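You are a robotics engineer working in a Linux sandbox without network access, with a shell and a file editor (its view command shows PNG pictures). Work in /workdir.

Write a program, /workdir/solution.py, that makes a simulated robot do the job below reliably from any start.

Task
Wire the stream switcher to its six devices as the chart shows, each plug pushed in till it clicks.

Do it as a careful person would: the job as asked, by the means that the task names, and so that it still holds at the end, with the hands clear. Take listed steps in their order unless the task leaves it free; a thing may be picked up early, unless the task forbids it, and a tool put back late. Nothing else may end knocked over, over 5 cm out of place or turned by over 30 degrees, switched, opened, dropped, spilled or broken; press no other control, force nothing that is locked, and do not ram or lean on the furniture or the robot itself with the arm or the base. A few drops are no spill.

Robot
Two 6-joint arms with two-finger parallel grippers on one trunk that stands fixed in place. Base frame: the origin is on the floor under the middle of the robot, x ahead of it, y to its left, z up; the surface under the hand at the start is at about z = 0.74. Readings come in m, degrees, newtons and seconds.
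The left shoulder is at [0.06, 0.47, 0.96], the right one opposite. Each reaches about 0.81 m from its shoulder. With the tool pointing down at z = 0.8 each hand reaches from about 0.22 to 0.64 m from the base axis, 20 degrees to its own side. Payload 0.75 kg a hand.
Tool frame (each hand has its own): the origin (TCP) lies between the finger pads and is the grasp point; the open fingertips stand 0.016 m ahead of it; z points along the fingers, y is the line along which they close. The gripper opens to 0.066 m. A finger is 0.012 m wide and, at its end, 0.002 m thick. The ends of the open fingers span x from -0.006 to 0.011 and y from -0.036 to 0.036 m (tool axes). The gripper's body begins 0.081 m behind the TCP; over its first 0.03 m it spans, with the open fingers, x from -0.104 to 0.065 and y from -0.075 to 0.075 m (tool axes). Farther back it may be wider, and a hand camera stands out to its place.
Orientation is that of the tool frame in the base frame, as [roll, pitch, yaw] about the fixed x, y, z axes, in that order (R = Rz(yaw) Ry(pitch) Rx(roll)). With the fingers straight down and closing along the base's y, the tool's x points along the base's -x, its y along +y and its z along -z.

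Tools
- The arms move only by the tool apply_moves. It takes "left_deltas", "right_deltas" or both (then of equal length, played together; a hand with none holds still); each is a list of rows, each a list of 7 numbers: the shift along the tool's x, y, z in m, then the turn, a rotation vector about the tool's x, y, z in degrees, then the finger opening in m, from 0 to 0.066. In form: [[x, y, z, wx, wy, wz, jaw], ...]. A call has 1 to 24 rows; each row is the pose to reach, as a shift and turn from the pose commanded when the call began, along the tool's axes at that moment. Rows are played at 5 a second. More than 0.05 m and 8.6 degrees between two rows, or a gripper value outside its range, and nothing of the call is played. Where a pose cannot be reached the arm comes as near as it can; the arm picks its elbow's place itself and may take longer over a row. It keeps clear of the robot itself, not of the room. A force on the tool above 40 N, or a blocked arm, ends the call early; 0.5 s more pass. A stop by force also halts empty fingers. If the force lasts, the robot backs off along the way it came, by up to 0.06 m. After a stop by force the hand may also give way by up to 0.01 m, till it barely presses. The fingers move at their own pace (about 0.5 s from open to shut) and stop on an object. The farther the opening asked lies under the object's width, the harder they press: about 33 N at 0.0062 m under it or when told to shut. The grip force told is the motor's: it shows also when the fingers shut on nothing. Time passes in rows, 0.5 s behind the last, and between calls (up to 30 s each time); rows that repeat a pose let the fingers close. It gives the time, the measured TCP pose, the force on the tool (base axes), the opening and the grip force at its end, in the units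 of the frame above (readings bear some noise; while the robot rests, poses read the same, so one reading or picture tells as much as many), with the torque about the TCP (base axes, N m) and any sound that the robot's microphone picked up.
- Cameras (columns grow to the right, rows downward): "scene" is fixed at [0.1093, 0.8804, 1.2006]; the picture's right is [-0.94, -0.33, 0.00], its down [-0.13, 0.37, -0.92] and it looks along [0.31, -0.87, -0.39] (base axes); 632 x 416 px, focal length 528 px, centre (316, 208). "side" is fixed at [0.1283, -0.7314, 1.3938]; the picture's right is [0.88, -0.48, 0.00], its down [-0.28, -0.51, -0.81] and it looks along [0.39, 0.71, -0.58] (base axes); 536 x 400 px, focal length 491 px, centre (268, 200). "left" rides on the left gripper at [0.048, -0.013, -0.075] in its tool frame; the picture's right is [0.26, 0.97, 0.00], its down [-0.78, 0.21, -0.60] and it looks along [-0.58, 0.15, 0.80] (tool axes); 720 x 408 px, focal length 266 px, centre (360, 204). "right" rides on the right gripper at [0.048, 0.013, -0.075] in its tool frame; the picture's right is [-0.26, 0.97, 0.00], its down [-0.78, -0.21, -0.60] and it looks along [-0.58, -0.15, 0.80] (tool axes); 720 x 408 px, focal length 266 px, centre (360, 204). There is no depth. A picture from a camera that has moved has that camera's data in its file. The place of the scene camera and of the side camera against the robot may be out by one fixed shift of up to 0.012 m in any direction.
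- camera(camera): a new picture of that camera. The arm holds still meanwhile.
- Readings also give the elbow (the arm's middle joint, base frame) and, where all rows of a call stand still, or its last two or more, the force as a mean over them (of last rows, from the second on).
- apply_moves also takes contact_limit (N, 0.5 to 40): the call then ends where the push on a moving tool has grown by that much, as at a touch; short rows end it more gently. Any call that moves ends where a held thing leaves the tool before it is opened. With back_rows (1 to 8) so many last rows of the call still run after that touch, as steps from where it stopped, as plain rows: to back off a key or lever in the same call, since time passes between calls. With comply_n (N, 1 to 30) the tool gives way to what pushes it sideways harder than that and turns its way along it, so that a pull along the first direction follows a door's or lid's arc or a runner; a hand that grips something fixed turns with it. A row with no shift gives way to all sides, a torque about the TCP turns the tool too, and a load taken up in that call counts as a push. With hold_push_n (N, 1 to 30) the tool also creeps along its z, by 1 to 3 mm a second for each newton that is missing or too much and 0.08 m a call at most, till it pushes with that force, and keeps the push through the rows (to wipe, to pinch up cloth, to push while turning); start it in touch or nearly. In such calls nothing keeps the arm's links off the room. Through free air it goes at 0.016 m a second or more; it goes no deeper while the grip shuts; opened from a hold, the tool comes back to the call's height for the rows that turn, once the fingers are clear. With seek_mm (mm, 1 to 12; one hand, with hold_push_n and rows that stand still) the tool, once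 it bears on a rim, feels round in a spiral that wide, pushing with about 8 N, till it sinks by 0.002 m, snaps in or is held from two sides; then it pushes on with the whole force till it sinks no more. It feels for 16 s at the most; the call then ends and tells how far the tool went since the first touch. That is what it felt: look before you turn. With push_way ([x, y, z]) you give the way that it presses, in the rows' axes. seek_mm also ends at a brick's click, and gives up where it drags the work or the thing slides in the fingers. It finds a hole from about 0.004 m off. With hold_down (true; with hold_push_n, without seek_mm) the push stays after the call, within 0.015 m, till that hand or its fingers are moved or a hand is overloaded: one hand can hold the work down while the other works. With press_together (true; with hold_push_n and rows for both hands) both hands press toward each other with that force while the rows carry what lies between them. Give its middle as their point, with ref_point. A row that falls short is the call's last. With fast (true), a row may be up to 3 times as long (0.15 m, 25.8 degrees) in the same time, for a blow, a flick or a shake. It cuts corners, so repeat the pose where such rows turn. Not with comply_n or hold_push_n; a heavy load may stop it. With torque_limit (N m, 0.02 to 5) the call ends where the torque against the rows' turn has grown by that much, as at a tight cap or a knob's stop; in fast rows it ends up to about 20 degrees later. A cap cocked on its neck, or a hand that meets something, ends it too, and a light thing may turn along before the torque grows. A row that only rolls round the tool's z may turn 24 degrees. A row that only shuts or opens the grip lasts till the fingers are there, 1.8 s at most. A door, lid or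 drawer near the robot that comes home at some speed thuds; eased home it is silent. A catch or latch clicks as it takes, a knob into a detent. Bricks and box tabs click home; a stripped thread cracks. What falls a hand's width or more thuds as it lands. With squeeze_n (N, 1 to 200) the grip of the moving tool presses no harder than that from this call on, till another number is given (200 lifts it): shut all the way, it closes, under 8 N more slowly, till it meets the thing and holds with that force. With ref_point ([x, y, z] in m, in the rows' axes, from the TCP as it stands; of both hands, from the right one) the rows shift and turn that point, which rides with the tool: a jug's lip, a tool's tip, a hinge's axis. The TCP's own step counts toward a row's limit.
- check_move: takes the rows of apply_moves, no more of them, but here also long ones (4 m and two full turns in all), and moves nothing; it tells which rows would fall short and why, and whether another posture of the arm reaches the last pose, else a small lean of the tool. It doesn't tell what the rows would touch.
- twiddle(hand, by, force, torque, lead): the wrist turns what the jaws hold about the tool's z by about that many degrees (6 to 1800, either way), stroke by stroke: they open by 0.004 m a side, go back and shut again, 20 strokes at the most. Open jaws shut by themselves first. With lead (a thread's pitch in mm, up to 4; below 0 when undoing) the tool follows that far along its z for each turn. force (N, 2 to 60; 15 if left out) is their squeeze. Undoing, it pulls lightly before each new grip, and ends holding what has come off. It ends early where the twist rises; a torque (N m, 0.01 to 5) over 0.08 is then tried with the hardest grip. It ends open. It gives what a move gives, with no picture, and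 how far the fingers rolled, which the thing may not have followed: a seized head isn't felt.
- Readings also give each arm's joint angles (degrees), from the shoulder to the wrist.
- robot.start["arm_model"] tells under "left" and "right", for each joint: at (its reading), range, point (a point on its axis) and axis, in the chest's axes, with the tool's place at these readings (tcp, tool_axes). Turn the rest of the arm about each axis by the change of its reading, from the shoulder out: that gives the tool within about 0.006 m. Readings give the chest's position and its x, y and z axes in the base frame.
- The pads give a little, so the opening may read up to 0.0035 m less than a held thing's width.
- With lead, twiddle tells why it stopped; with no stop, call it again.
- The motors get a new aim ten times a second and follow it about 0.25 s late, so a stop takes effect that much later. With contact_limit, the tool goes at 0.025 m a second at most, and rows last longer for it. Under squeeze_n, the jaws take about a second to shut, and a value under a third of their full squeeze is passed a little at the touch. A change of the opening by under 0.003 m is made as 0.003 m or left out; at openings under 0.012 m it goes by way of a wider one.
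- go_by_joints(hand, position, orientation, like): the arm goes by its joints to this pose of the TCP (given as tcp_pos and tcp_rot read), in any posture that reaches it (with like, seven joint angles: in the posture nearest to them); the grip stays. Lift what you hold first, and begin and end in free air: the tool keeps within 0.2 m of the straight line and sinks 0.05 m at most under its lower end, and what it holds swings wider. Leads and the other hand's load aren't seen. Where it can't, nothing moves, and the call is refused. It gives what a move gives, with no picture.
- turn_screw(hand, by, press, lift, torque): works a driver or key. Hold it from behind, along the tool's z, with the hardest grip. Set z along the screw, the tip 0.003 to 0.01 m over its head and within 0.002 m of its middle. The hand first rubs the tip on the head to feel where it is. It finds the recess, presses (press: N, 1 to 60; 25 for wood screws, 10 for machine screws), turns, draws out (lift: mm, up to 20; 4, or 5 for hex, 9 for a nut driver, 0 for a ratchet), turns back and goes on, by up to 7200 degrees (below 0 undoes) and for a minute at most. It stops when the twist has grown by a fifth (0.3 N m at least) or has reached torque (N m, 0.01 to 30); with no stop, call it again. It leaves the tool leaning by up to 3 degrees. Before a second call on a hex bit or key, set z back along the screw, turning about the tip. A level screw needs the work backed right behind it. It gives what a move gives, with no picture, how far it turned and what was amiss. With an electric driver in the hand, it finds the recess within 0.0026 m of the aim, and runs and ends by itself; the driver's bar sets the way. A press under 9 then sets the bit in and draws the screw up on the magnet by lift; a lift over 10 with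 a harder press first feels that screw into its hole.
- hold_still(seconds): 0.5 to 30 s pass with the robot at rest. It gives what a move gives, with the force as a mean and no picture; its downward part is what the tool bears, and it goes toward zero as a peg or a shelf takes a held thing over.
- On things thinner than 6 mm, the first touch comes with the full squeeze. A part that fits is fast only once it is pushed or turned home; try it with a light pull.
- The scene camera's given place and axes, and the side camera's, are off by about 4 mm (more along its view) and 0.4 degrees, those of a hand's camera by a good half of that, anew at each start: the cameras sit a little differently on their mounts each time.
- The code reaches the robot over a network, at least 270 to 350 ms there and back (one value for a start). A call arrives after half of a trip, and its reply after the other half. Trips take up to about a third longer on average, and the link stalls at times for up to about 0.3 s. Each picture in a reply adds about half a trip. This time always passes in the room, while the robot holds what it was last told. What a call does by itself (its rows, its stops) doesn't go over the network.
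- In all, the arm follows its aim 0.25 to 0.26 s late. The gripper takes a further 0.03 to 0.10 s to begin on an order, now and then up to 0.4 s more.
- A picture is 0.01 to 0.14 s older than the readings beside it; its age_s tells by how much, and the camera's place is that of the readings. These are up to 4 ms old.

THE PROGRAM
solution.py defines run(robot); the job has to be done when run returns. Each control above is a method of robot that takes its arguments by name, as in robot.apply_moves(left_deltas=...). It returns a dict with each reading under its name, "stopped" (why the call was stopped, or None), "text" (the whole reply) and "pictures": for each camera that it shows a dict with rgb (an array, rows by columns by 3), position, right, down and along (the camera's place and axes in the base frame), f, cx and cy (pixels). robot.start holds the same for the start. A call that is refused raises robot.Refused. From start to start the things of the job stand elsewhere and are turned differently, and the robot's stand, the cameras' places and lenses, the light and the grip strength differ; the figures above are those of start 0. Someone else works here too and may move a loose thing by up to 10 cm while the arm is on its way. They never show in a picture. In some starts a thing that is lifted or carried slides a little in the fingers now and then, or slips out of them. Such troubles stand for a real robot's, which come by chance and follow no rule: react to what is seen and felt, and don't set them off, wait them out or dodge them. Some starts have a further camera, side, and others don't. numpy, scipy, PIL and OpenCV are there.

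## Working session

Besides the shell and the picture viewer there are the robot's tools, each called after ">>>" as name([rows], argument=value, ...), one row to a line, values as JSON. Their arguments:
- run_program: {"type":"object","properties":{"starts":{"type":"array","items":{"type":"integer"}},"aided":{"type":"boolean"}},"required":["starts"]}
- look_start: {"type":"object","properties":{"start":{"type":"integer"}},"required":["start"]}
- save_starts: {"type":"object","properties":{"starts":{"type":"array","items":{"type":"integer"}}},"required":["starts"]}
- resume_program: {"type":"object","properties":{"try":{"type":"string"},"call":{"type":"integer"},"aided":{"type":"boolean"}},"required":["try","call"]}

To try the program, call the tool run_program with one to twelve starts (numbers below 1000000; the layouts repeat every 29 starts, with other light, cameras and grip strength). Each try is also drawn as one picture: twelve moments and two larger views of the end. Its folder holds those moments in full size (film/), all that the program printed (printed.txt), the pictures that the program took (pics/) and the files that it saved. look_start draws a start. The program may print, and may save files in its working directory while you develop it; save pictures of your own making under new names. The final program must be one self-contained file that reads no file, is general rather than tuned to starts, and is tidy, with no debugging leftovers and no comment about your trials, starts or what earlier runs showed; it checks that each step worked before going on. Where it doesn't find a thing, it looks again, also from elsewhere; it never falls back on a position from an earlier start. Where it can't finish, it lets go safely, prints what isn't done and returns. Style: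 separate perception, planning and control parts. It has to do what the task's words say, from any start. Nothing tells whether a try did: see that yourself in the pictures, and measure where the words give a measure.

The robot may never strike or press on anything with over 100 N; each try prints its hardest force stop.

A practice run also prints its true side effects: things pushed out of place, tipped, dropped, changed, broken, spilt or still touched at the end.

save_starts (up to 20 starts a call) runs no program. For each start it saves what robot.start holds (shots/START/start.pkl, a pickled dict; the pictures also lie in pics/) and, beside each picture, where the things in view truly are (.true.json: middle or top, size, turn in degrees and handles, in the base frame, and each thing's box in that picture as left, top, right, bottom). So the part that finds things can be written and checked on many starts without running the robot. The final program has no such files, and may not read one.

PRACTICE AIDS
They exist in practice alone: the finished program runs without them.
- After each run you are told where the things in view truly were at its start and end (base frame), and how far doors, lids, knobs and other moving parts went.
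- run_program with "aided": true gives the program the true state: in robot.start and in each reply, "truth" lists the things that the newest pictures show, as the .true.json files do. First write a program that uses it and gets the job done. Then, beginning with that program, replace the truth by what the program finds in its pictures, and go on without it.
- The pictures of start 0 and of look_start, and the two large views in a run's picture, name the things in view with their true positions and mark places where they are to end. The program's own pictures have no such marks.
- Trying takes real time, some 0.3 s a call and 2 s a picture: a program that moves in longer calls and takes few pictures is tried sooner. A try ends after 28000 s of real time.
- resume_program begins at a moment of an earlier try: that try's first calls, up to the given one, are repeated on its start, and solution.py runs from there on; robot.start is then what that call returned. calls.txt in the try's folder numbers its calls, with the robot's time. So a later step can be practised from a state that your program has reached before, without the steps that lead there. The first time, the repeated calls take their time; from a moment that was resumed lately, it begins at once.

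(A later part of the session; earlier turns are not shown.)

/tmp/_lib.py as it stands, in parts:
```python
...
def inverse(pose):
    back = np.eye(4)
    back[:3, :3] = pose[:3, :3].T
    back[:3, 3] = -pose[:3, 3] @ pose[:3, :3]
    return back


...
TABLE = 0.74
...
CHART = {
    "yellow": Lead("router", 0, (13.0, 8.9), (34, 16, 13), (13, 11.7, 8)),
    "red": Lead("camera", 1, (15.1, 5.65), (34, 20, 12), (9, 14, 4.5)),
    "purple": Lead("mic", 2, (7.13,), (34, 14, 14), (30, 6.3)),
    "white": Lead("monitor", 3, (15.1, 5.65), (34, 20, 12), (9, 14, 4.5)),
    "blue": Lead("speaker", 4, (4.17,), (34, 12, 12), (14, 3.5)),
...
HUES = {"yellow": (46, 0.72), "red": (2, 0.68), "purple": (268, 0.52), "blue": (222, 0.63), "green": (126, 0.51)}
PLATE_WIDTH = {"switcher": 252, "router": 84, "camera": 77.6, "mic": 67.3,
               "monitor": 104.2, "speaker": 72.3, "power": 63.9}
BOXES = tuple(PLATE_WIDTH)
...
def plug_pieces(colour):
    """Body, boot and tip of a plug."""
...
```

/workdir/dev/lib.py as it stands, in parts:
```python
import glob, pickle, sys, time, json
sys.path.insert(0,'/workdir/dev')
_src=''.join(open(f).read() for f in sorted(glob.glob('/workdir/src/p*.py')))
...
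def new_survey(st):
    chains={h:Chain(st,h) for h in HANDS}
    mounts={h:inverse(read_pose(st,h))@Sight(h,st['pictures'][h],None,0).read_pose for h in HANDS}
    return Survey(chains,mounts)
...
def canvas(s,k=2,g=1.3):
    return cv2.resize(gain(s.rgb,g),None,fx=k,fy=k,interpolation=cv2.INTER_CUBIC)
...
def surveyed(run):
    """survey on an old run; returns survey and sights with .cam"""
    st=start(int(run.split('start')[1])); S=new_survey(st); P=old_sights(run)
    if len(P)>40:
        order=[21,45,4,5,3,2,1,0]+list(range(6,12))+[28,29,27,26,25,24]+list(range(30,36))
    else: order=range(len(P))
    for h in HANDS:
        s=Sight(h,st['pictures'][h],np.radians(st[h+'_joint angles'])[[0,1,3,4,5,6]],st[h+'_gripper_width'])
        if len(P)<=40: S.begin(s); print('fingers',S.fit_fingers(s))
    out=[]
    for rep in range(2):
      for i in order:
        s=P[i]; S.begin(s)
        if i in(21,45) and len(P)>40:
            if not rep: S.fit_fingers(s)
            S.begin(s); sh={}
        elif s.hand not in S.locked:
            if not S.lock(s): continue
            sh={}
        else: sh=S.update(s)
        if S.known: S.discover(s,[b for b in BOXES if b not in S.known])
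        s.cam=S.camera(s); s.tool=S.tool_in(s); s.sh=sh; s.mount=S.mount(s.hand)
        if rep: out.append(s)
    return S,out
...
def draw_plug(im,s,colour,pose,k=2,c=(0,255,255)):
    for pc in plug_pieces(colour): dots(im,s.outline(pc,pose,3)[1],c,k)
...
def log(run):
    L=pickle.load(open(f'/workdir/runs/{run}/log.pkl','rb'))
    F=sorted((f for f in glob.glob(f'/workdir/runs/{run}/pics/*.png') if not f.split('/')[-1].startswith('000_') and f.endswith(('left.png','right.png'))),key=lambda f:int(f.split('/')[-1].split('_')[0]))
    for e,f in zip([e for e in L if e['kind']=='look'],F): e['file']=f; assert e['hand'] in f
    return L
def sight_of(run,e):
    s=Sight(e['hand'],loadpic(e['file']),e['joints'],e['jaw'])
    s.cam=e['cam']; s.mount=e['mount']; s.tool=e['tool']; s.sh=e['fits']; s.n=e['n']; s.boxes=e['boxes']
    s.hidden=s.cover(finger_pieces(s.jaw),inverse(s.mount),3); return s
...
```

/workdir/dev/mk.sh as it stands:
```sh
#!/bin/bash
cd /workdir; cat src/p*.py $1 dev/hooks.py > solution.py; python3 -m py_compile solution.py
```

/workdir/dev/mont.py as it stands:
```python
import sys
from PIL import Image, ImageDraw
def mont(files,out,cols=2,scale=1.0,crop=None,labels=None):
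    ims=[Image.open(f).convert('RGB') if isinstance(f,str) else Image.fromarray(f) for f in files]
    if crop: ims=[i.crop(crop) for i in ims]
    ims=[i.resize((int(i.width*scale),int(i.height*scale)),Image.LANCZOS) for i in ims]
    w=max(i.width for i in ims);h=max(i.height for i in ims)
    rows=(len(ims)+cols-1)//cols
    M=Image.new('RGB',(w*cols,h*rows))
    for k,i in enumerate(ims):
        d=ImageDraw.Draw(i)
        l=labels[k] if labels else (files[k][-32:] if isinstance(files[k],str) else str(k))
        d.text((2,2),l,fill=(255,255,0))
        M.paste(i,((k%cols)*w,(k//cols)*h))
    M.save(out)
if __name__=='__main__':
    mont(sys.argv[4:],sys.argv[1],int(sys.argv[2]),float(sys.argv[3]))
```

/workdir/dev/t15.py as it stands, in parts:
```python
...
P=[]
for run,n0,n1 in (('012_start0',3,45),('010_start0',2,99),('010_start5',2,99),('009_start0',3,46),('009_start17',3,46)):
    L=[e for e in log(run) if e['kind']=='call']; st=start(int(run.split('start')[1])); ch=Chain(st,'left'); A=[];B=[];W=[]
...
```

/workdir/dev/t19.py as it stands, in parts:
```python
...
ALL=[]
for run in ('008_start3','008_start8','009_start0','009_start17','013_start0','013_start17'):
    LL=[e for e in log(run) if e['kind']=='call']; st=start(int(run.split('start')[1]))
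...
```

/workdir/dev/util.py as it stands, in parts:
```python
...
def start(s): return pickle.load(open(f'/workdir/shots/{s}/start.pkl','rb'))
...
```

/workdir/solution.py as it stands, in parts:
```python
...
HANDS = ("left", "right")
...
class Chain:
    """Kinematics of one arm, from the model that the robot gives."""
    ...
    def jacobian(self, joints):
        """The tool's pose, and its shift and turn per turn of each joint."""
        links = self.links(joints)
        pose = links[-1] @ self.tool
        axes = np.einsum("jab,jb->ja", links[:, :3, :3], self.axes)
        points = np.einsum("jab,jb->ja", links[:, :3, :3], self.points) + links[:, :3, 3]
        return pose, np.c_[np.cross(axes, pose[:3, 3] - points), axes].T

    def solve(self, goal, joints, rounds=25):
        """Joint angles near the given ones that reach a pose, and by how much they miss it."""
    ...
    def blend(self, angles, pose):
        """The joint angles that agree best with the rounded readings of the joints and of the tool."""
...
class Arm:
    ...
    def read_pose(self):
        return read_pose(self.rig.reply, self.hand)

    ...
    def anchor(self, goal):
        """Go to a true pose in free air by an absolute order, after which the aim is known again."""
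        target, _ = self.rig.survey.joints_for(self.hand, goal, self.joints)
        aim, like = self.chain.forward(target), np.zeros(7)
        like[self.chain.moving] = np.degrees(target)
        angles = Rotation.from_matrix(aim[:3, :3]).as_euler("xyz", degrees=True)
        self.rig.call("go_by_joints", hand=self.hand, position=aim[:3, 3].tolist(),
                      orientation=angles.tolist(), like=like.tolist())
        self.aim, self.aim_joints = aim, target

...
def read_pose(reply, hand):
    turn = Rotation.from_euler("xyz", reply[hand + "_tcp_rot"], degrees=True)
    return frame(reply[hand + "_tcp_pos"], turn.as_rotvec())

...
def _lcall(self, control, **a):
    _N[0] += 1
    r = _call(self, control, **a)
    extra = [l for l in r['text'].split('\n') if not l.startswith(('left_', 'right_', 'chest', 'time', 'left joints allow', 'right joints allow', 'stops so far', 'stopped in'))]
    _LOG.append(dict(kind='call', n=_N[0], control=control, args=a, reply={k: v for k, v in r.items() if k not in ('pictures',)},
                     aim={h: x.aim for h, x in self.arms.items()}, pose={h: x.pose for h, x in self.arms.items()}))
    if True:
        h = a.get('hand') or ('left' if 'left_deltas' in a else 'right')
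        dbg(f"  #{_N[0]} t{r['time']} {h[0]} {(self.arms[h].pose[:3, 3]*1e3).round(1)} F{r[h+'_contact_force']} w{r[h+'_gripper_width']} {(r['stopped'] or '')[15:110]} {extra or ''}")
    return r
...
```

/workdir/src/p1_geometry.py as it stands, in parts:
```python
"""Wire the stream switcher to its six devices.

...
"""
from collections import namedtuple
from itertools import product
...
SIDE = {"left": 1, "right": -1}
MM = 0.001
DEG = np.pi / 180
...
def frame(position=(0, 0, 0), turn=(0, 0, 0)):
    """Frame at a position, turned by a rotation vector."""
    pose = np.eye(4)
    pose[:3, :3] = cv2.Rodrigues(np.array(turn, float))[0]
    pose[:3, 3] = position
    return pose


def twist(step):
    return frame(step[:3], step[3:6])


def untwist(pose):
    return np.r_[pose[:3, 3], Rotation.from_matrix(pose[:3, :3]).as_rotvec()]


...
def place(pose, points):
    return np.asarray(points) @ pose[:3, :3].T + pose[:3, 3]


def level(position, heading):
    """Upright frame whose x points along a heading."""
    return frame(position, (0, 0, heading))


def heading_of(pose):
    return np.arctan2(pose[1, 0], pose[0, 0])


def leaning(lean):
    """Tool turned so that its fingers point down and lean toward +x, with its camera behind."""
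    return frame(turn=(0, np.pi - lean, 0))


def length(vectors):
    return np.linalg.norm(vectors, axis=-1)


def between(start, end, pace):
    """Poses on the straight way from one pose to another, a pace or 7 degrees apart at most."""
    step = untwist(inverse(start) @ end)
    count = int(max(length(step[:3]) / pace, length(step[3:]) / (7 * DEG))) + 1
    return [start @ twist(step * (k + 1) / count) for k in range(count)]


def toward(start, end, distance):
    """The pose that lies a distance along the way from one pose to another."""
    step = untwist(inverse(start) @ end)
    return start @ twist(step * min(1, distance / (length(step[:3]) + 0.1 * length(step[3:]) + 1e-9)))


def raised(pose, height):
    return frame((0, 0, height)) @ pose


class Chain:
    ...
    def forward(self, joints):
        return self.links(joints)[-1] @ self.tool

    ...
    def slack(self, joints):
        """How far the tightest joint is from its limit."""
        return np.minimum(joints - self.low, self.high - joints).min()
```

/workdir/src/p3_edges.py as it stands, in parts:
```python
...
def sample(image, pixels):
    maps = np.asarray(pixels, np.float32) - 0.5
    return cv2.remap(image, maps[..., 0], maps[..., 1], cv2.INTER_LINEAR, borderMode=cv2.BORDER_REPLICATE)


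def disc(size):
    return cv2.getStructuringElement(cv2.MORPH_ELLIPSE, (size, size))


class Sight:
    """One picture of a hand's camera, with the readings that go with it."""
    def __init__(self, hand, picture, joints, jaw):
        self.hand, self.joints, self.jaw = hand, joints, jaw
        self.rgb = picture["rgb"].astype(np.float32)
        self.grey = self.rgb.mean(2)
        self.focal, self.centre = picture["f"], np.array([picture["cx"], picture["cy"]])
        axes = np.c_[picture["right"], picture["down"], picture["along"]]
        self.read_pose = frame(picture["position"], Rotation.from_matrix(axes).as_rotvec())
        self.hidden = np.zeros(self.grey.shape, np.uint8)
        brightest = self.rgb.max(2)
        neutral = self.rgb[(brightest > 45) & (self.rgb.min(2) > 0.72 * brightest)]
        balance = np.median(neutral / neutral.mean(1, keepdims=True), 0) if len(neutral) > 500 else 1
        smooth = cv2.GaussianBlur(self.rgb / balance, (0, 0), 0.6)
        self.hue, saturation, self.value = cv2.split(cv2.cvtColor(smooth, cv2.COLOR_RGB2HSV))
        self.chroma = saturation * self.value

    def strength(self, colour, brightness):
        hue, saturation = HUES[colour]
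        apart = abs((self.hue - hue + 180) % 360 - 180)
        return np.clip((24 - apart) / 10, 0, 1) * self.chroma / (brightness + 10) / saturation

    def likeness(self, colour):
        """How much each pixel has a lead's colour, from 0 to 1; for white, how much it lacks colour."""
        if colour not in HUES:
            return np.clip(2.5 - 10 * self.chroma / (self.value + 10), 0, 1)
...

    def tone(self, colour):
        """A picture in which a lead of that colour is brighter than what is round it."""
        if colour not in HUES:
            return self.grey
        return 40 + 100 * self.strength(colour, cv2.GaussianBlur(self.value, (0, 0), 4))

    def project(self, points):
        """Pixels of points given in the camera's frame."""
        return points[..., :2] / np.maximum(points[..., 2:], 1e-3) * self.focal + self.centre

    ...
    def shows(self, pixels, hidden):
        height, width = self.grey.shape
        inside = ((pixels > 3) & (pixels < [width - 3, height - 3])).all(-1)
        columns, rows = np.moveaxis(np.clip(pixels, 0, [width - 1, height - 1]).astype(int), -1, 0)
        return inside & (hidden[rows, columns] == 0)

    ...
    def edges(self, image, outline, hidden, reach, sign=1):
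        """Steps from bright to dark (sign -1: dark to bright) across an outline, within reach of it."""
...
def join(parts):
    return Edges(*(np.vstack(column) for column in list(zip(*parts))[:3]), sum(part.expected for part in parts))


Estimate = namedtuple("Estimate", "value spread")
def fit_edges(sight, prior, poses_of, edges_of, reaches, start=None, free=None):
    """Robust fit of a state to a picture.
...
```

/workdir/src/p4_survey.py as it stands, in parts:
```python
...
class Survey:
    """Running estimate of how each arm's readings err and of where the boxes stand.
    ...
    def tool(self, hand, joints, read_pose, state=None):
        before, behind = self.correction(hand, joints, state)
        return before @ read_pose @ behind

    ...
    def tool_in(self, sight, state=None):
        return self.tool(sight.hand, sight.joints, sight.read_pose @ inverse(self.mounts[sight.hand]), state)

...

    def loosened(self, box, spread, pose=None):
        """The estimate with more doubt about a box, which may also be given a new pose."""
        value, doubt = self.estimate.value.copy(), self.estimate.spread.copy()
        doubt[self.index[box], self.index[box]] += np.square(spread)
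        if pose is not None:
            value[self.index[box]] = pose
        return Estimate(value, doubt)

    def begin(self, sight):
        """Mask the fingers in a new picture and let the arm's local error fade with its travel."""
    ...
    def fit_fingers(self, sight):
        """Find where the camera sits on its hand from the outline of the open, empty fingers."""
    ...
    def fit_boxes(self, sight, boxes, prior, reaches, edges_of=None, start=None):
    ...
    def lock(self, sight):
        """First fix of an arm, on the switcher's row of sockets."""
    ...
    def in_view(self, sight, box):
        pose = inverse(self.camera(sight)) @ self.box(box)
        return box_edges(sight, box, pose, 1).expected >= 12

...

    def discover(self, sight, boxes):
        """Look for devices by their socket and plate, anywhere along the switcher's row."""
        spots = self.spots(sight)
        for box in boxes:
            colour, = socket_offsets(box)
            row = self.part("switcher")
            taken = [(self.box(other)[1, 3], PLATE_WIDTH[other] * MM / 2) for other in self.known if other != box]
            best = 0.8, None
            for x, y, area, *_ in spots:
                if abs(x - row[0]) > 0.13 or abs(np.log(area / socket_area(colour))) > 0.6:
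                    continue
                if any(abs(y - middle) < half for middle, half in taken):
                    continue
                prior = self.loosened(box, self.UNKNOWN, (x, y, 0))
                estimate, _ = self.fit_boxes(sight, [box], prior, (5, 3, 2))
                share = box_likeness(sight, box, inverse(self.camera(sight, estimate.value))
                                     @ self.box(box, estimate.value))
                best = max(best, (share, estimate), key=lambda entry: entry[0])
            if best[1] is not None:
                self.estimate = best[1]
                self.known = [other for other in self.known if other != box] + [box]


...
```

View /workdir/view/a.png

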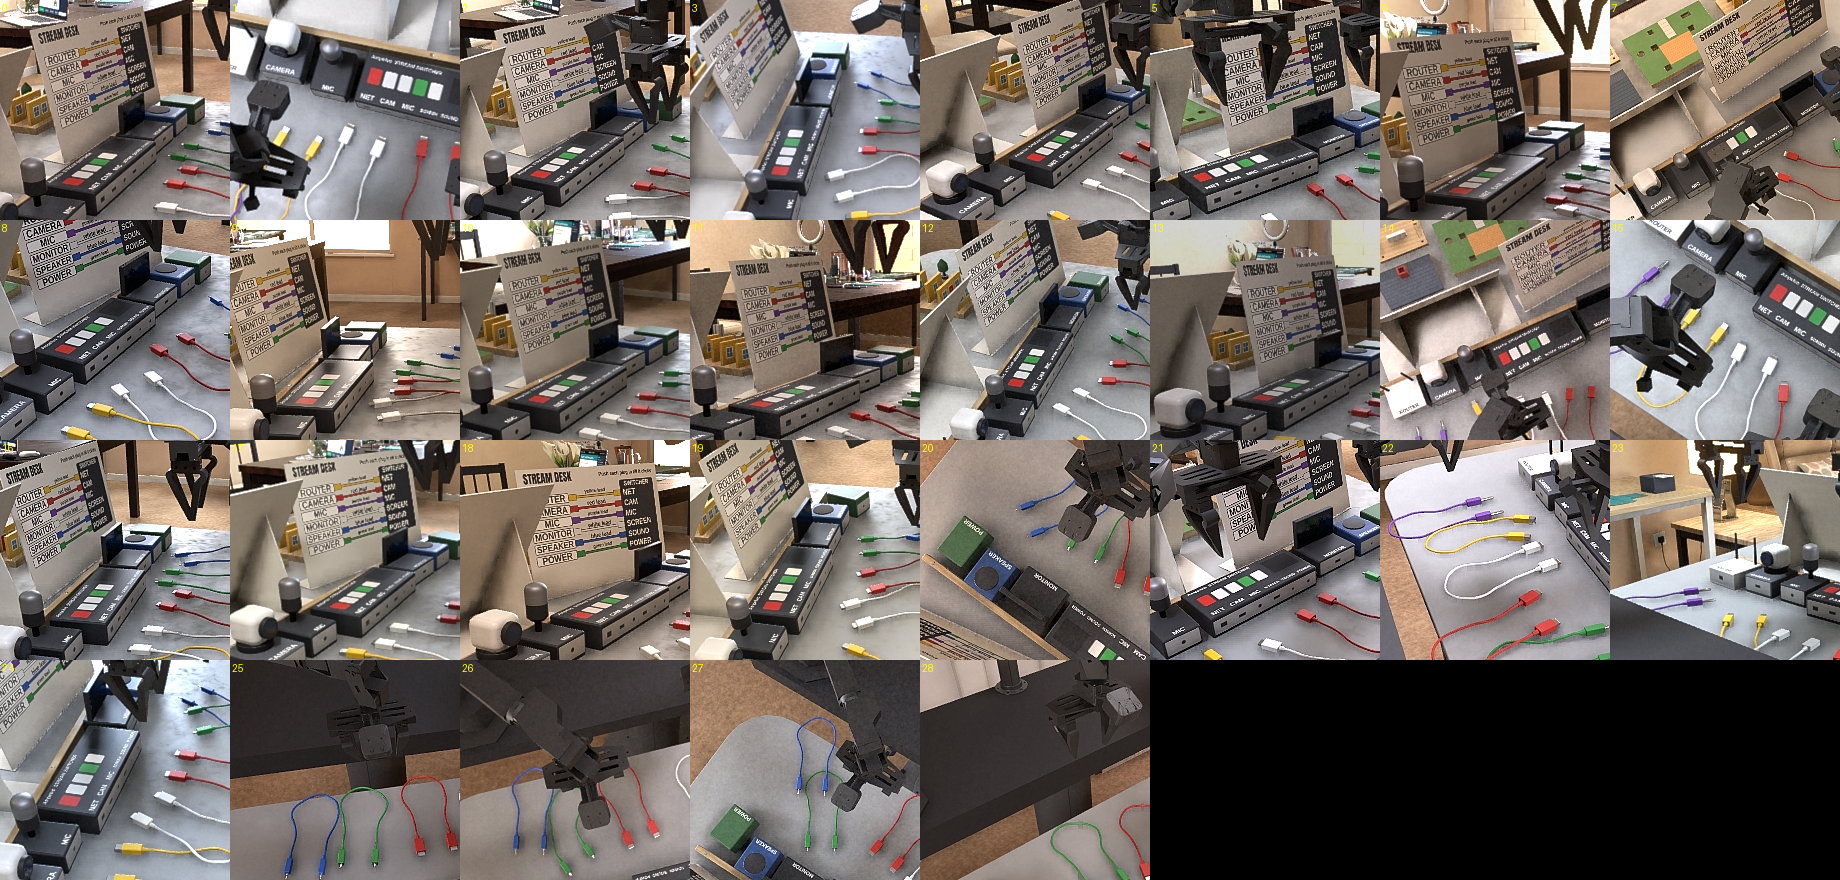

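```bash
cd /workdir/dev; grep -l "seek_mm" ../runs/*/solution.py; grep -l "hold_push_n" ../runs/*/solution.py; cat > /tmp/k1.py <<'E'
import sys; sys.path.insert(0,'/workdir/dev')
from lib import *
st=start(0); ch={h:Chain(st,h) for h in HANDS}
print(np.degrees(ch['left'].low),np.degrees(ch['left'].high),np.degrees(ch['left'].rest))
print(np.degrees(ch['right'].low),np.degrees(ch['right'].high),np.degrees(ch['right'].rest))
X=[];T=[];Z=[]
for run in ('013_start0','013_start17','012_start0'):
    st=start(int(run.split('start')[1])); ch={h:Chain(st,h) for h in HANDS}
    L=[e for e in log(run) if e['kind']=='call']; bad={h:False for h in HANDS}
    for e,nx in zip(L,L[1:]):
        r=e['reply']; a=e['args']; h=a.get('hand') or ('left' if 'left_deltas' in a else 'right')
        if r.get('heard'): print(run,e['n'],repr(r['heard']),r[h+'_contact_force'])
        if e['control']=='go_by_joints': bad[h]=False
        if r['stopped'] or r.get('heard'): bad[h]=True
        if bad[h]: continue
        q=ch[h].blend(np.radians(r[h+'_joint angles']),read_pose(r,h)); aq,_=ch[h].solve(nx['aim'][h],q)
        P,J=ch[h].jacobian(q); w=np.r_[r[h+'_contact_force'],r[h+'_moment']]
        X.append(aq-q); T.append(-J.T@w); Z.append(J[2])
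X,T,Z=map(np.array,(X,T,Z)); print(len(X))
for j in range(6):
    A=np.c_[X[:,j],Z[:,j]] if j else X[:,[j]]
    c=np.linalg.lstsq(A,T[:,j],rcond=None)[0]; res=T[:,j]-A@c
    print(j,'K',c[0].round(1),'sag deg/m',np.degrees(-c[1]/c[0]).round(2) if j else 0,'res deg',np.degrees(res.std()/c[0]).round(3),'range',np.degrees(X[:,j].std()).round(2))
E
python3 /tmp/k1.py
```

```text
../runs/009_start0/solution.py
../runs/009_start17/solution.py
../runs/009_start0/solution.py
../runs/009_start17/solution.py
[-175. -104.    2. -175. -105. -175.] [175.  70. 178. 175. 126. 175.] [51.46 14.67 73.57  0.06 93.08 51.22]
[-175. -104.    2. -175. -105. -175.] [175.  70. 178. 175. 126. 175.] [60.25 14.52 68.91  0.04 97.83 59.91]
013_start0 219 'snap' [-34.2, -9.3, 5.3]
013_start17 154 'snap' [-20.0, 5.7, -1.6]
013_start17 228 'snap' [-19.6, -3.9, 2.7]
013_start17 246 'pop' [0.4, -0.3, 0.8]
253
0 K 62.3 sag deg/m 0 res deg 0.422 range 0.75
1 K 32.5 sag deg/m -0.56 res deg 1.831 range 0.59
2 K 229.6 sag deg/m 1.35 res deg 0.287 range 0.69
3 K 0.9 sag deg/m -687.51 res deg 23.182 range 2.26
4 K 43.0 sag deg/m -40.9 res deg 1.888 range 0.51
5 K 0.3 sag deg/m 11006.12 res deg 14.216 range 2.16
```

```bash
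cd /workdir/dev; cat >> /tmp/k1.py <<'E'
from scipy.optimize import least_squares
print('robust')
for j in range(6):
    A=np.c_[T[:,j],Z[:,j]]
    r=least_squares(lambda c:np.degrees(A@c-X[:,j]),[0.01,0.0],loss='cauchy',f_scale=0.08); res=np.degrees(A@r.x-X[:,j])
    print(j,'K',(1/r.x[0]).round(1),'sag',np.degrees(r.x[1]).round(2),'res pct',np.percentile(abs(res),[50,75,90,97]).round(2),'x pct',np.percentile(abs(np.degrees(X[:,j])),[50,90,97]).round(2))
from plot import plot
import inspect; print(inspect.getsource(plot))
E
python3 /tmp/k1.py | tail -32
```

```text
3 K 0.9 sag deg/m -687.51 res deg 23.182 range 2.26
4 K 43.0 sag deg/m -40.9 res deg 1.888 range 0.51
5 K 0.3 sag deg/m 11006.12 res deg 14.216 range 2.16
robust
0 K 68.8 sag 0.0 res pct [0.34 0.52 0.68 0.88] x pct [0.35 1.57 2.47]
1 K 428.3 sag 0.74 res pct [0.17 0.68 1.28 1.59] x pct [0.52 1.75 2.12]
2 K 278.4 sag 1.55 res pct [0.17 0.28 0.43 0.6 ] x pct [1.07 1.77 2.15]
3 K 72.2 sag -1.8 res pct [0.3  0.6  0.97 1.49] x pct [0.38 1.17 1.65]
4 K -3754.0 sag 5.73 res pct [0.29 0.48 0.75 1.19] x pct [0.32 0.78 1.35]
5 K 18.5 sag -1834.76 res pct [0.31 0.6  1.05 1.56] x pct [0.39 1.04 1.6 ]
def plot(series, out, cols=3, W=500, H=300, titles=None):
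    """series: list of panels; panel = list of (x,y,style)"""
    C=[(255,0,0),(0,140,0),(0,0,255),(200,120,0),(160,0,200),(0,160,160)]
    rows=(len(series)+cols-1)//cols; M=np.full((rows*H,cols*W,3),255,np.uint8)
    for k,p in enumerate(series):
        im=M[k//cols*H:(k//cols+1)*H,k%cols*W:(k%cols+1)*W]
        X=np.concatenate([np.asarray(s[0],float) for s in p]);Y=np.concatenate([np.asarray(s[1],float) for s in p])
        x0,x1,y0,y1=X.min(),X.max()+1e-9,Y.min(),Y.max()+1e-9
        f=lambda x,y:(int(45+(x-x0)/(x1-x0)*(W-55)),int(H-20-(y-y0)/(y1-y0)*(H-35)))
        for lo,hi,ax in((x0,x1,0),(y0,y1,1)):
            st=10**np.floor(np.log10((hi-lo)/4)); st*= [m for m in(1,2,5,10) if (hi-lo)/(st*m)<9][0]
            for v in np.arange(np.ceil(lo/st)*st,hi,st):
                a,b=(f(v,y0),f(v,y1)) if ax==0 else (f(x0,v),f(x1,v)); cv2.line(im,a,b,(220,220,220))
                cv2.putText(im,f'{v:.4g}' if abs(v)>1e-9 else '0',(a[0]-10,H-5) if ax==0 else (2,a[1]+3),0,0.35,(0,0,0))
        for j,s in enumerate(p):
            P=[f(x,y) for x,y in zip(s[0],s[1])]
            for a in P: cv2.circle(im,a,2,C[j%6],-1)
            if len(s)<3:
                for a,b in zip(P,P[1:]): cv2.line(im,a,b,C[j%6],1,cv2.LINE_AA)
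        if titles: cv2.putText(im,titles[k],(50,12),0,0.45,(0,0,0))
    cv2.imwrite(out,M[...,::-1])
```

```bash
cd /workdir/dev; cat > /tmp/v1.py <<'E'
import sys; sys.path.insert(0,'/workdir/dev')
from lib import *
ims=[];lb=[]
for run,ns in (('013_start0',(42,46,48,106,110,112,126)),('013_start17',None)):
    L=[e for e in log(run) if e['kind']=='look']
    if ns is None: ns=[e['n'] for e in L if e.get('tag')=='near']; ns=ns[::max(1,len(ns)//5)][:5]
    for e in L:
        if e['n'] in ns:
            s=sight_of(run,e); g=min(2.2,170/np.percentile(s.grey,85)); k=3; im=canvas(s,k,g)
            if 'held' in e: draw_plug(im,s,e['colour'],inverse(s.mount)@e['held'],k)
            ims.append(im[400:880,920:1240]); lb.append(run[4:]+' '+str(e['n']))
mont(ims,'/workdir/view/a.png',6,1,labels=lb)
E
python3 /tmp/v1.py
```

```text
(no output)
```

View /workdir/view/a.png

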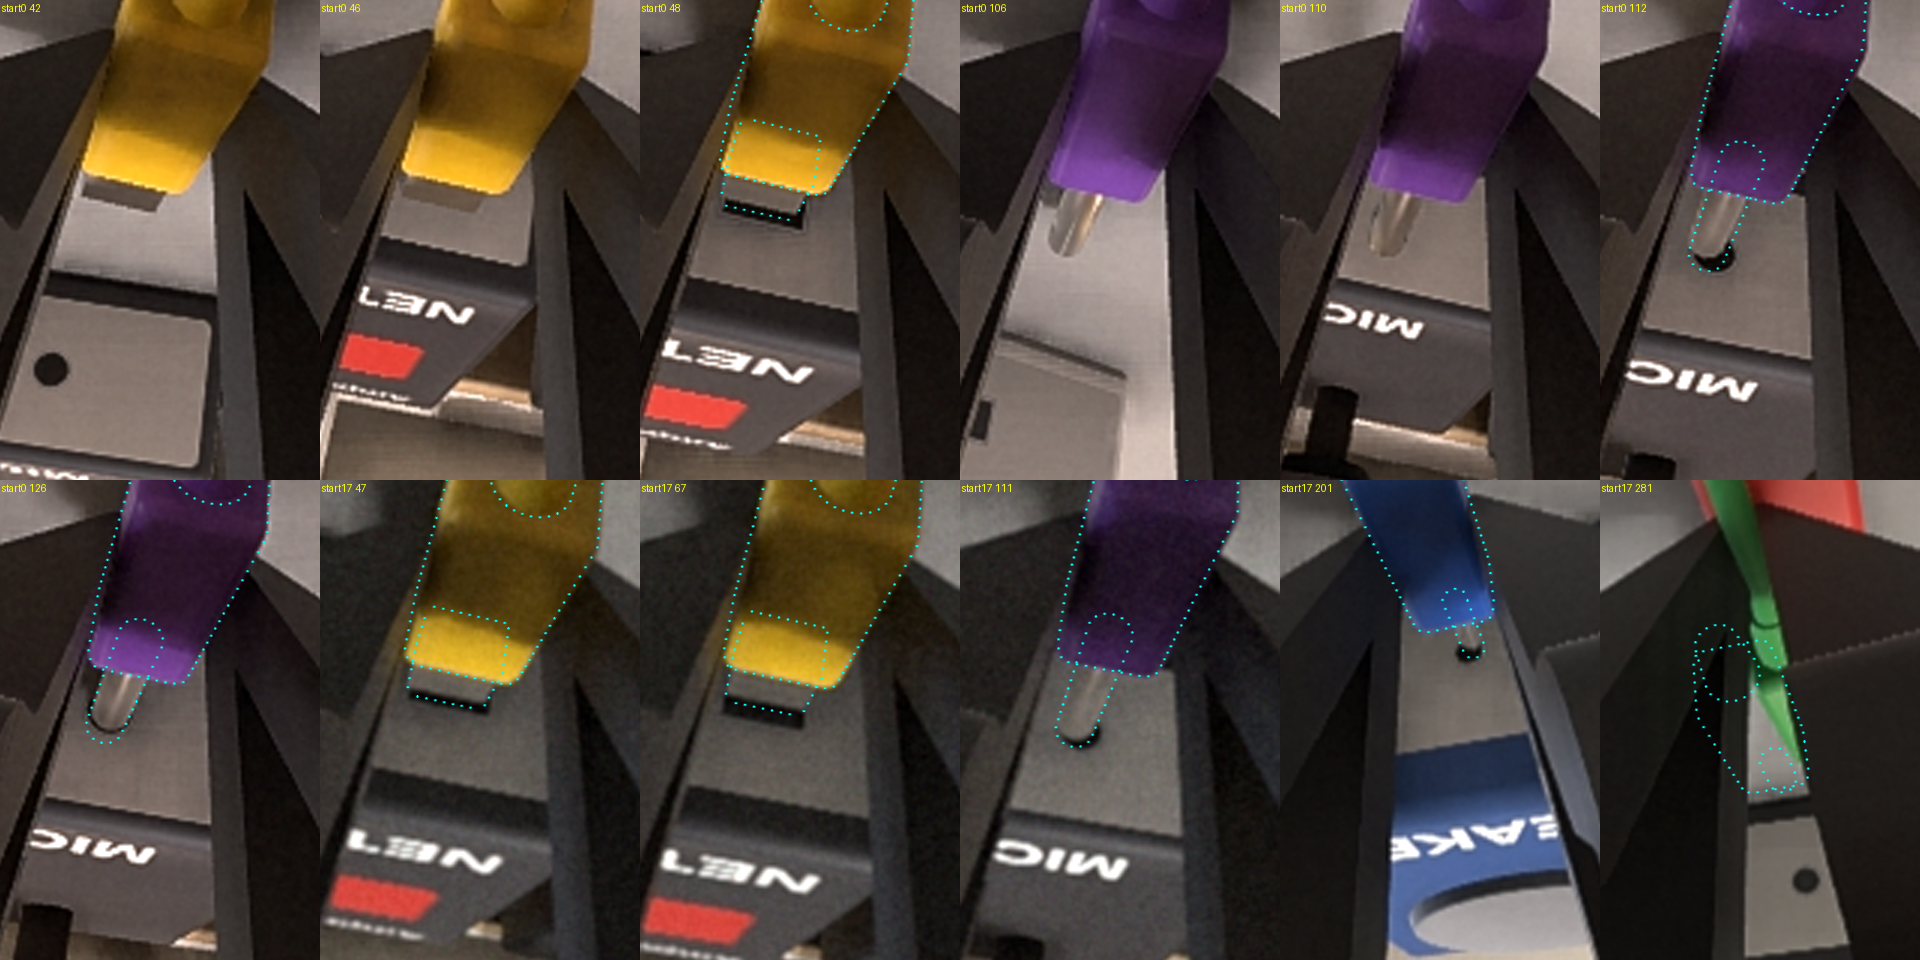

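```bash
cd /workdir; mkdir -p old; cp -r src old/src_013; cat > src/p5_plugs.py <<'E'


# ---------------------------------------------------------------- perception: plugs
# A plug's state is its shift and turn about the middle of its body, and the blur (pixels) by
# which it looks thicker than it is. Its pose is in the base frame or, while held, in the tool's.

MIDDLE = frame((-17 * MM, 0, 0))
UNITS = np.array([MM, MM, MM, DEG, DEG, DEG, 1])
GUESSED = UNITS * [8, 8, 2.5, 4, 5, 15, 0.3]
NEW_VIEW = UNITS * [2, 2, 0.8, 1, 1, 3, 0.3]
GRASPED = UNITS * [3, 3, 0.4, 1, 0.8, 5, 0.3]
STEADY = UNITS * [0.3, 0.3, 0.3, 0.7, 0.7, 0.7, 0.12]
SLID = UNITS * [4, 0.7, 3, 2, 6, 2, 0.12]

Plug = namedtuple("Plug", "colour pose doubt blur share seen", defaults=(np.zeros((7, 7)), 0, 0, 0))


def middle_of(plug):
    return (plug.pose @ MIDDLE)[:3, 3]


def tip_of(plug):
    return plug.pose @ frame((CHART[plug.colour].tip[0] * MM, 0, 0))


def lying(colour, x, y, heading):
    return Plug(colour, level((x, y, TABLE + CHART[colour].body[2] * MM / 2), heading))


def plug_edges(sight, tone, hidden, colour, pose, reach):
    body, boot, _ = plug_pieces(colour)
    rim = sight.outline(body, pose, 2.5)
    neck = sight.outline(boot, pose, 2.5)
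    sides = neck[0][:, 0] > boot[:, 0].min() + MM
    return join([sight.edges(tone, rim, hidden | sight.cover([boot], pose, 2), reach),
                 sight.edges(tone, [part[sides] for part in neck], hidden | sight.cover([body], pose, 2), reach)])


def fit_plug(sight, camera, plug, drift, reaches=(8, 5, 3, 2)):
    """Refine a plug that may have drifted by so much; it is given in the same frame as the camera."""
    tone, hidden = sight.tone(plug.colour), sight.hidden | sight.other_leads(plug.colour)
    seen_from = inverse(camera) @ plug.pose @ MIDDLE
    per_pixel = length(seen_from[:3, 3]) / sight.focal / (np.array(CHART[plug.colour].body) * MM / 2)

    def poses_of(state):
        return [seen_from @ twist(state) @ np.diag([*(1 + state[6] * per_pixel), 1]) @ inverse(MIDDLE)]

    prior = Estimate(np.r_[np.zeros(6), plug.blur], plug.doubt + np.diag(drift ** 2))
    (state, doubt), [(good, expected)] = fit_edges(
        sight, prior, poses_of,
        lambda poses, reach: [plug_edges(sight, tone, hidden, plug.colour, poses[0], reach)], reaches)
    pose = seen_from @ twist(state) @ inverse(MIDDLE)
    pixels = sight.outline(plug_pieces(plug.colour)[0], pose)[1]
    seen = sight.shows(pixels, hidden).sum() / max(len(pixels), 1)
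    return Plug(plug.colour, camera @ pose, doubt, state[6], good / max(expected, 1), seen)


class Plan:
    """The table in one picture, as seen from straight above; rows run along x, columns along y."""

    CELL = 1.5 * MM
    CORNER = np.array([0.14, -0.72])
    SHAPE = (320, 960)

    def __init__(self, sight, camera, hidden, fronts):
        cells = self.CORNER + np.moveaxis(np.indices(self.SHAPE), 0, -1) * self.CELL
        points = place(inverse(camera), np.dstack([cells, np.full(self.SHAPE, TABLE + 8 * MM)]))
        self.sight, self.pixels = sight, sight.project(points)
        self.seen = (sight.shows(self.pixels, hidden) & (points[..., 2] > 0.03) & (length(points) < 0.42)
                     & (cells[..., 0] < fronts(cells[0, :, 1])))

    @classmethod
    def cells(cls, points):
        """Columns and rows of points on the table."""
        return ((points[..., :2] - cls.CORNER) / cls.CELL)[..., ::-1] + 0.5

    def likeness(self, colour):
        likeness = sample(self.sight.likeness(colour), self.pixels) * self.seen
        if colour not in HUES:
            grey = sample(self.sight.grey, self.pixels)
            ground = cv2.morphologyEx(np.where(self.seen, grey, 255), cv2.MORPH_OPEN, disc(21))
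            likeness *= np.clip((grey / (ground + 5) - 1.1) / 0.2, 0, 1)
        return likeness

    def plug_guesses(self, colour, likeness):
        """Scores and plugs for the thick patches of a colour that have a cord at one end only."""
        size = CHART[colour].body
        thick = cv2.morphologyEx(likeness, cv2.MORPH_OPEN, disc(5))
        along, across = np.meshgrid(np.arange(-size[0] - 24, 14, 1.5), np.arange(-19.5, 20, 1.5))
        body = (along > -size[0]) & (along < 0) & (abs(across) < size[1] / 2)
        cord = (along < -size[0] - 3) & (abs(across) < 3)
        clear = ((abs(across) > size[1] / 2 + 4) & (abs(across) < size[1] / 2 + 9) & (along < 0)
                 | (along > 5) & (abs(across) < size[1] / 2))
        headings = np.arange(-18, 18) * 10 * DEG
        ways = np.c_[np.cos(headings), np.sin(headings)][:, None]
        sides = ways[..., ::-1] * [-1, 1]
        parts = [(image, MM * (ways * along[part, None] + sides * across[part, None]), weight)
                 for image, part, weight in ((thick, body, 1), (likeness, cord, 0.5), (likeness, clear, -1))]
        patches, guesses = cv2.blur(thick, (7, 7)), []
        while patches.max() > 0.35 and len(guesses) < 6:
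            row, column = np.unravel_index(patches.argmax(), self.SHAPE)
            cv2.circle(patches, (int(column), int(row)), 9, 0, -1)
            trials = []
            for ahead, aside in product(range(3, size[0], 3), (-3, 0, 3)):
                fronts = self.CORNER + self.CELL * np.array([row, column]) + MM * (ahead * ways + aside * sides)
                score = sum(weight * sample(image, self.cells(fronts + offsets)).mean(1)
                            for image, offsets, weight in parts)
                trials.append((score.max(), *fronts[score.argmax(), 0], headings[score.argmax()]))
            guesses.append(max(trials))
        return [(score, lying(colour, *spot)) for score, *spot in guesses if score > 0.4]


class Table:
    """What lies on the table: the loose plugs of each lead, the cords, and the plugs in their sockets."""

    def __init__(self, survey):
        self.survey = survey
        self.loose = {colour: [] for colour in CHART}
        self.fresh, self.seated = [], set()
        self.cords = np.zeros(Plan.SHAPE, np.float32)

    def open_sockets(self, colour):
        """The boxes that still want a plug of this lead, from left to right."""
        boxes = [box for box in ("switcher", CHART[colour].device)
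                 if box in self.survey.known and (box, colour) not in self.seated]
        return sorted(boxes, key=lambda box: -self.survey.socket(box, colour)[1, 3])

    def seated_plugs(self):
        return [Plug(colour, self.survey.socket(box, colour)) for box, colour in self.seated]

    def is_fresh(self, plug):
        return any(plug is other for other in self.fresh)

    def forget(self, plug):
        self.loose[plug.colour] = [other for other in self.loose[plug.colour] if other is not plug]

    def update(self, sight):
        """Take in a picture from above."""
        camera = self.survey.camera(sight)

        def cover(plugs, margin):
            masks = [sight.cover(plug_pieces(plug.colour), inverse(camera) @ plug.pose, margin) for plug in plugs]
            return np.max([np.zeros_like(sight.hidden), *masks], 0)

        plan = Plan(sight, camera, sight.hidden | cover(self.seated_plugs(), 3), self.survey.fronts)
        cords = np.zeros_like(self.cords)
        for colour in CHART:
            likeness = plan.likeness(colour)
            wanted = 2 - sum(lead == colour for _, lead in self.seated)
            found = find_plugs(sight, camera, plan, colour, likeness)[:wanted] if wanted else []
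            self.merge(colour, found, plan, wanted)
            cords = np.maximum(cords, likeness * (1 - sample(cover(found, 3), plan.pixels)))
        self.cords[plan.seen] = cords[plan.seen]

    def merge(self, colour, found, plan, wanted):
        """Put newly found plugs in the place of those that the picture should have shown."""
        kept = []
        for old in self.loose[colour]:
            twin = next((new for new in found if length(middle_of(new) - middle_of(old)) < 0.015), None)
            outline = plan.cells(place(old.pose, plug_pieces(colour)[0]))[None]
            if twin is None and sample(np.float32(plan.seen), outline).mean() < 0.9:
                kept.append(old)
            elif twin is not None and self.is_fresh(old) and merit(old) > merit(twin):
                found = [old if new is twin else new for new in found]
        self.fresh += found
        self.loose[colour] = sorted(found + kept, key=lambda plug: -merit(plug) - 0.2 * self.is_fresh(plug))[:wanted]

    def obstacles(self, plug):
        """Plan of the cords and of all plugs but one."""
        obstacles = self.cords.copy()
        for other in sum(self.loose.values(), self.seated_plugs()):
            for piece in plug_pieces(other.colour) if other is not plug else ():
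                cv2.fillConvexPoly(obstacles, cv2.convexHull(np.int32(Plan.cells(place(other.pose, piece)))), 1.5)
        return obstacles


def merit(plug):
    return plug.share * (0.5 + 0.5 * plug.seen)


def find_plugs(sight, camera, plan, colour, likeness):
    """The plugs of one colour that lie on the table in a picture, the surest first."""
    fits = [(score, fit_plug(sight, camera, guess, GUESSED)) for score, guess in plan.plug_guesses(colour, likeness)]
    plugs = []
    for score, plug in sorted(fits, key=lambda fit: -fit[0] - merit(fit[1])):
        if (plug.share > 0.6 and plug.seen > 0.55 and score + merit(plug) > 1.35
                and all(length(middle_of(plug) - middle_of(other)) > 0.012 for other in plugs)):
            plugs.append(plug)
    return plugs
E
python3 - <<'E'
import re
p='/workdir/src/p3_edges.py'; s=open(p).read()
s=s.replace('''    def tone(self, colour):''','''    def other_leads(self, colour):
        """Mask of what has the colour of another lead."""
        coloured = np.max([self.likeness(other) for other in HUES if other != colour], 0) > 0.6
        return cv2.dilate(cv2.erode(np.uint8(coloured), disc(2)), disc(5))

    def tone(self, colour):''')
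s=s.replace('''        self.chroma = saturation * self.value

    def strength(self, colour, brightness):
        hue, saturation = HUES[colour]
        apart = abs((self.hue - hue + 180) % 360 - 180)
        return np.clip((24 - apart) / 10, 0, 1) * self.chroma / (brightness + 10) / saturation
''','''        self.chroma = saturation * self.value
        self.tints = {}

    def strength(self, colour, brightness):
        if colour not in self.tints:
            hue, saturation = HUES[colour]
            apart = abs((self.hue - hue + 180) % 360 - 180)
            self.tints[colour] = np.clip((24 - apart) / 10, 0, 1) * self.chroma / saturation
        return self.tints[colour] / (brightness + 10)
''')
open(p,'w').write(s)
p='/workdir/src/p4_survey.py'; s=open(p).read()
s=s.replace('''    def loosened(self, box''','''    def fronts(self, ys):
        """How far ahead the row of boxes begins, at some sideways places."""
        fronts = np.full(np.shape(ys), self.part("switcher")[0] + 0.03)
        for box in self.known:
            x, y, heading = self.part(box)
            beside = abs(ys - y) < PLATE_WIDTH[box] * MM / 2 + 0.012
            fronts = np.where(beside, np.minimum(fronts, x - (ys - y) * heading), fronts)
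        return fronts

    def loosened(self, box''')
s=s.replace("expected >= 12","expected >= 8")
s=s.replace('''    def discover(self, sight, boxes):''','''    def follow(self, sight, box, shifts):
        """Find a box that may have been pushed back by one of some distances; returns how well it fits."""
        best = 0.55, 0, None
        for shift in shifts:
            pose = self.part(box) + [shift, 0, 0]
            prior = self.loosened(box, (MM + max(shifts) / 6, 0.5 * MM + max(shifts) / 6, 0.4 * DEG + 3 * max(shifts)), pose)
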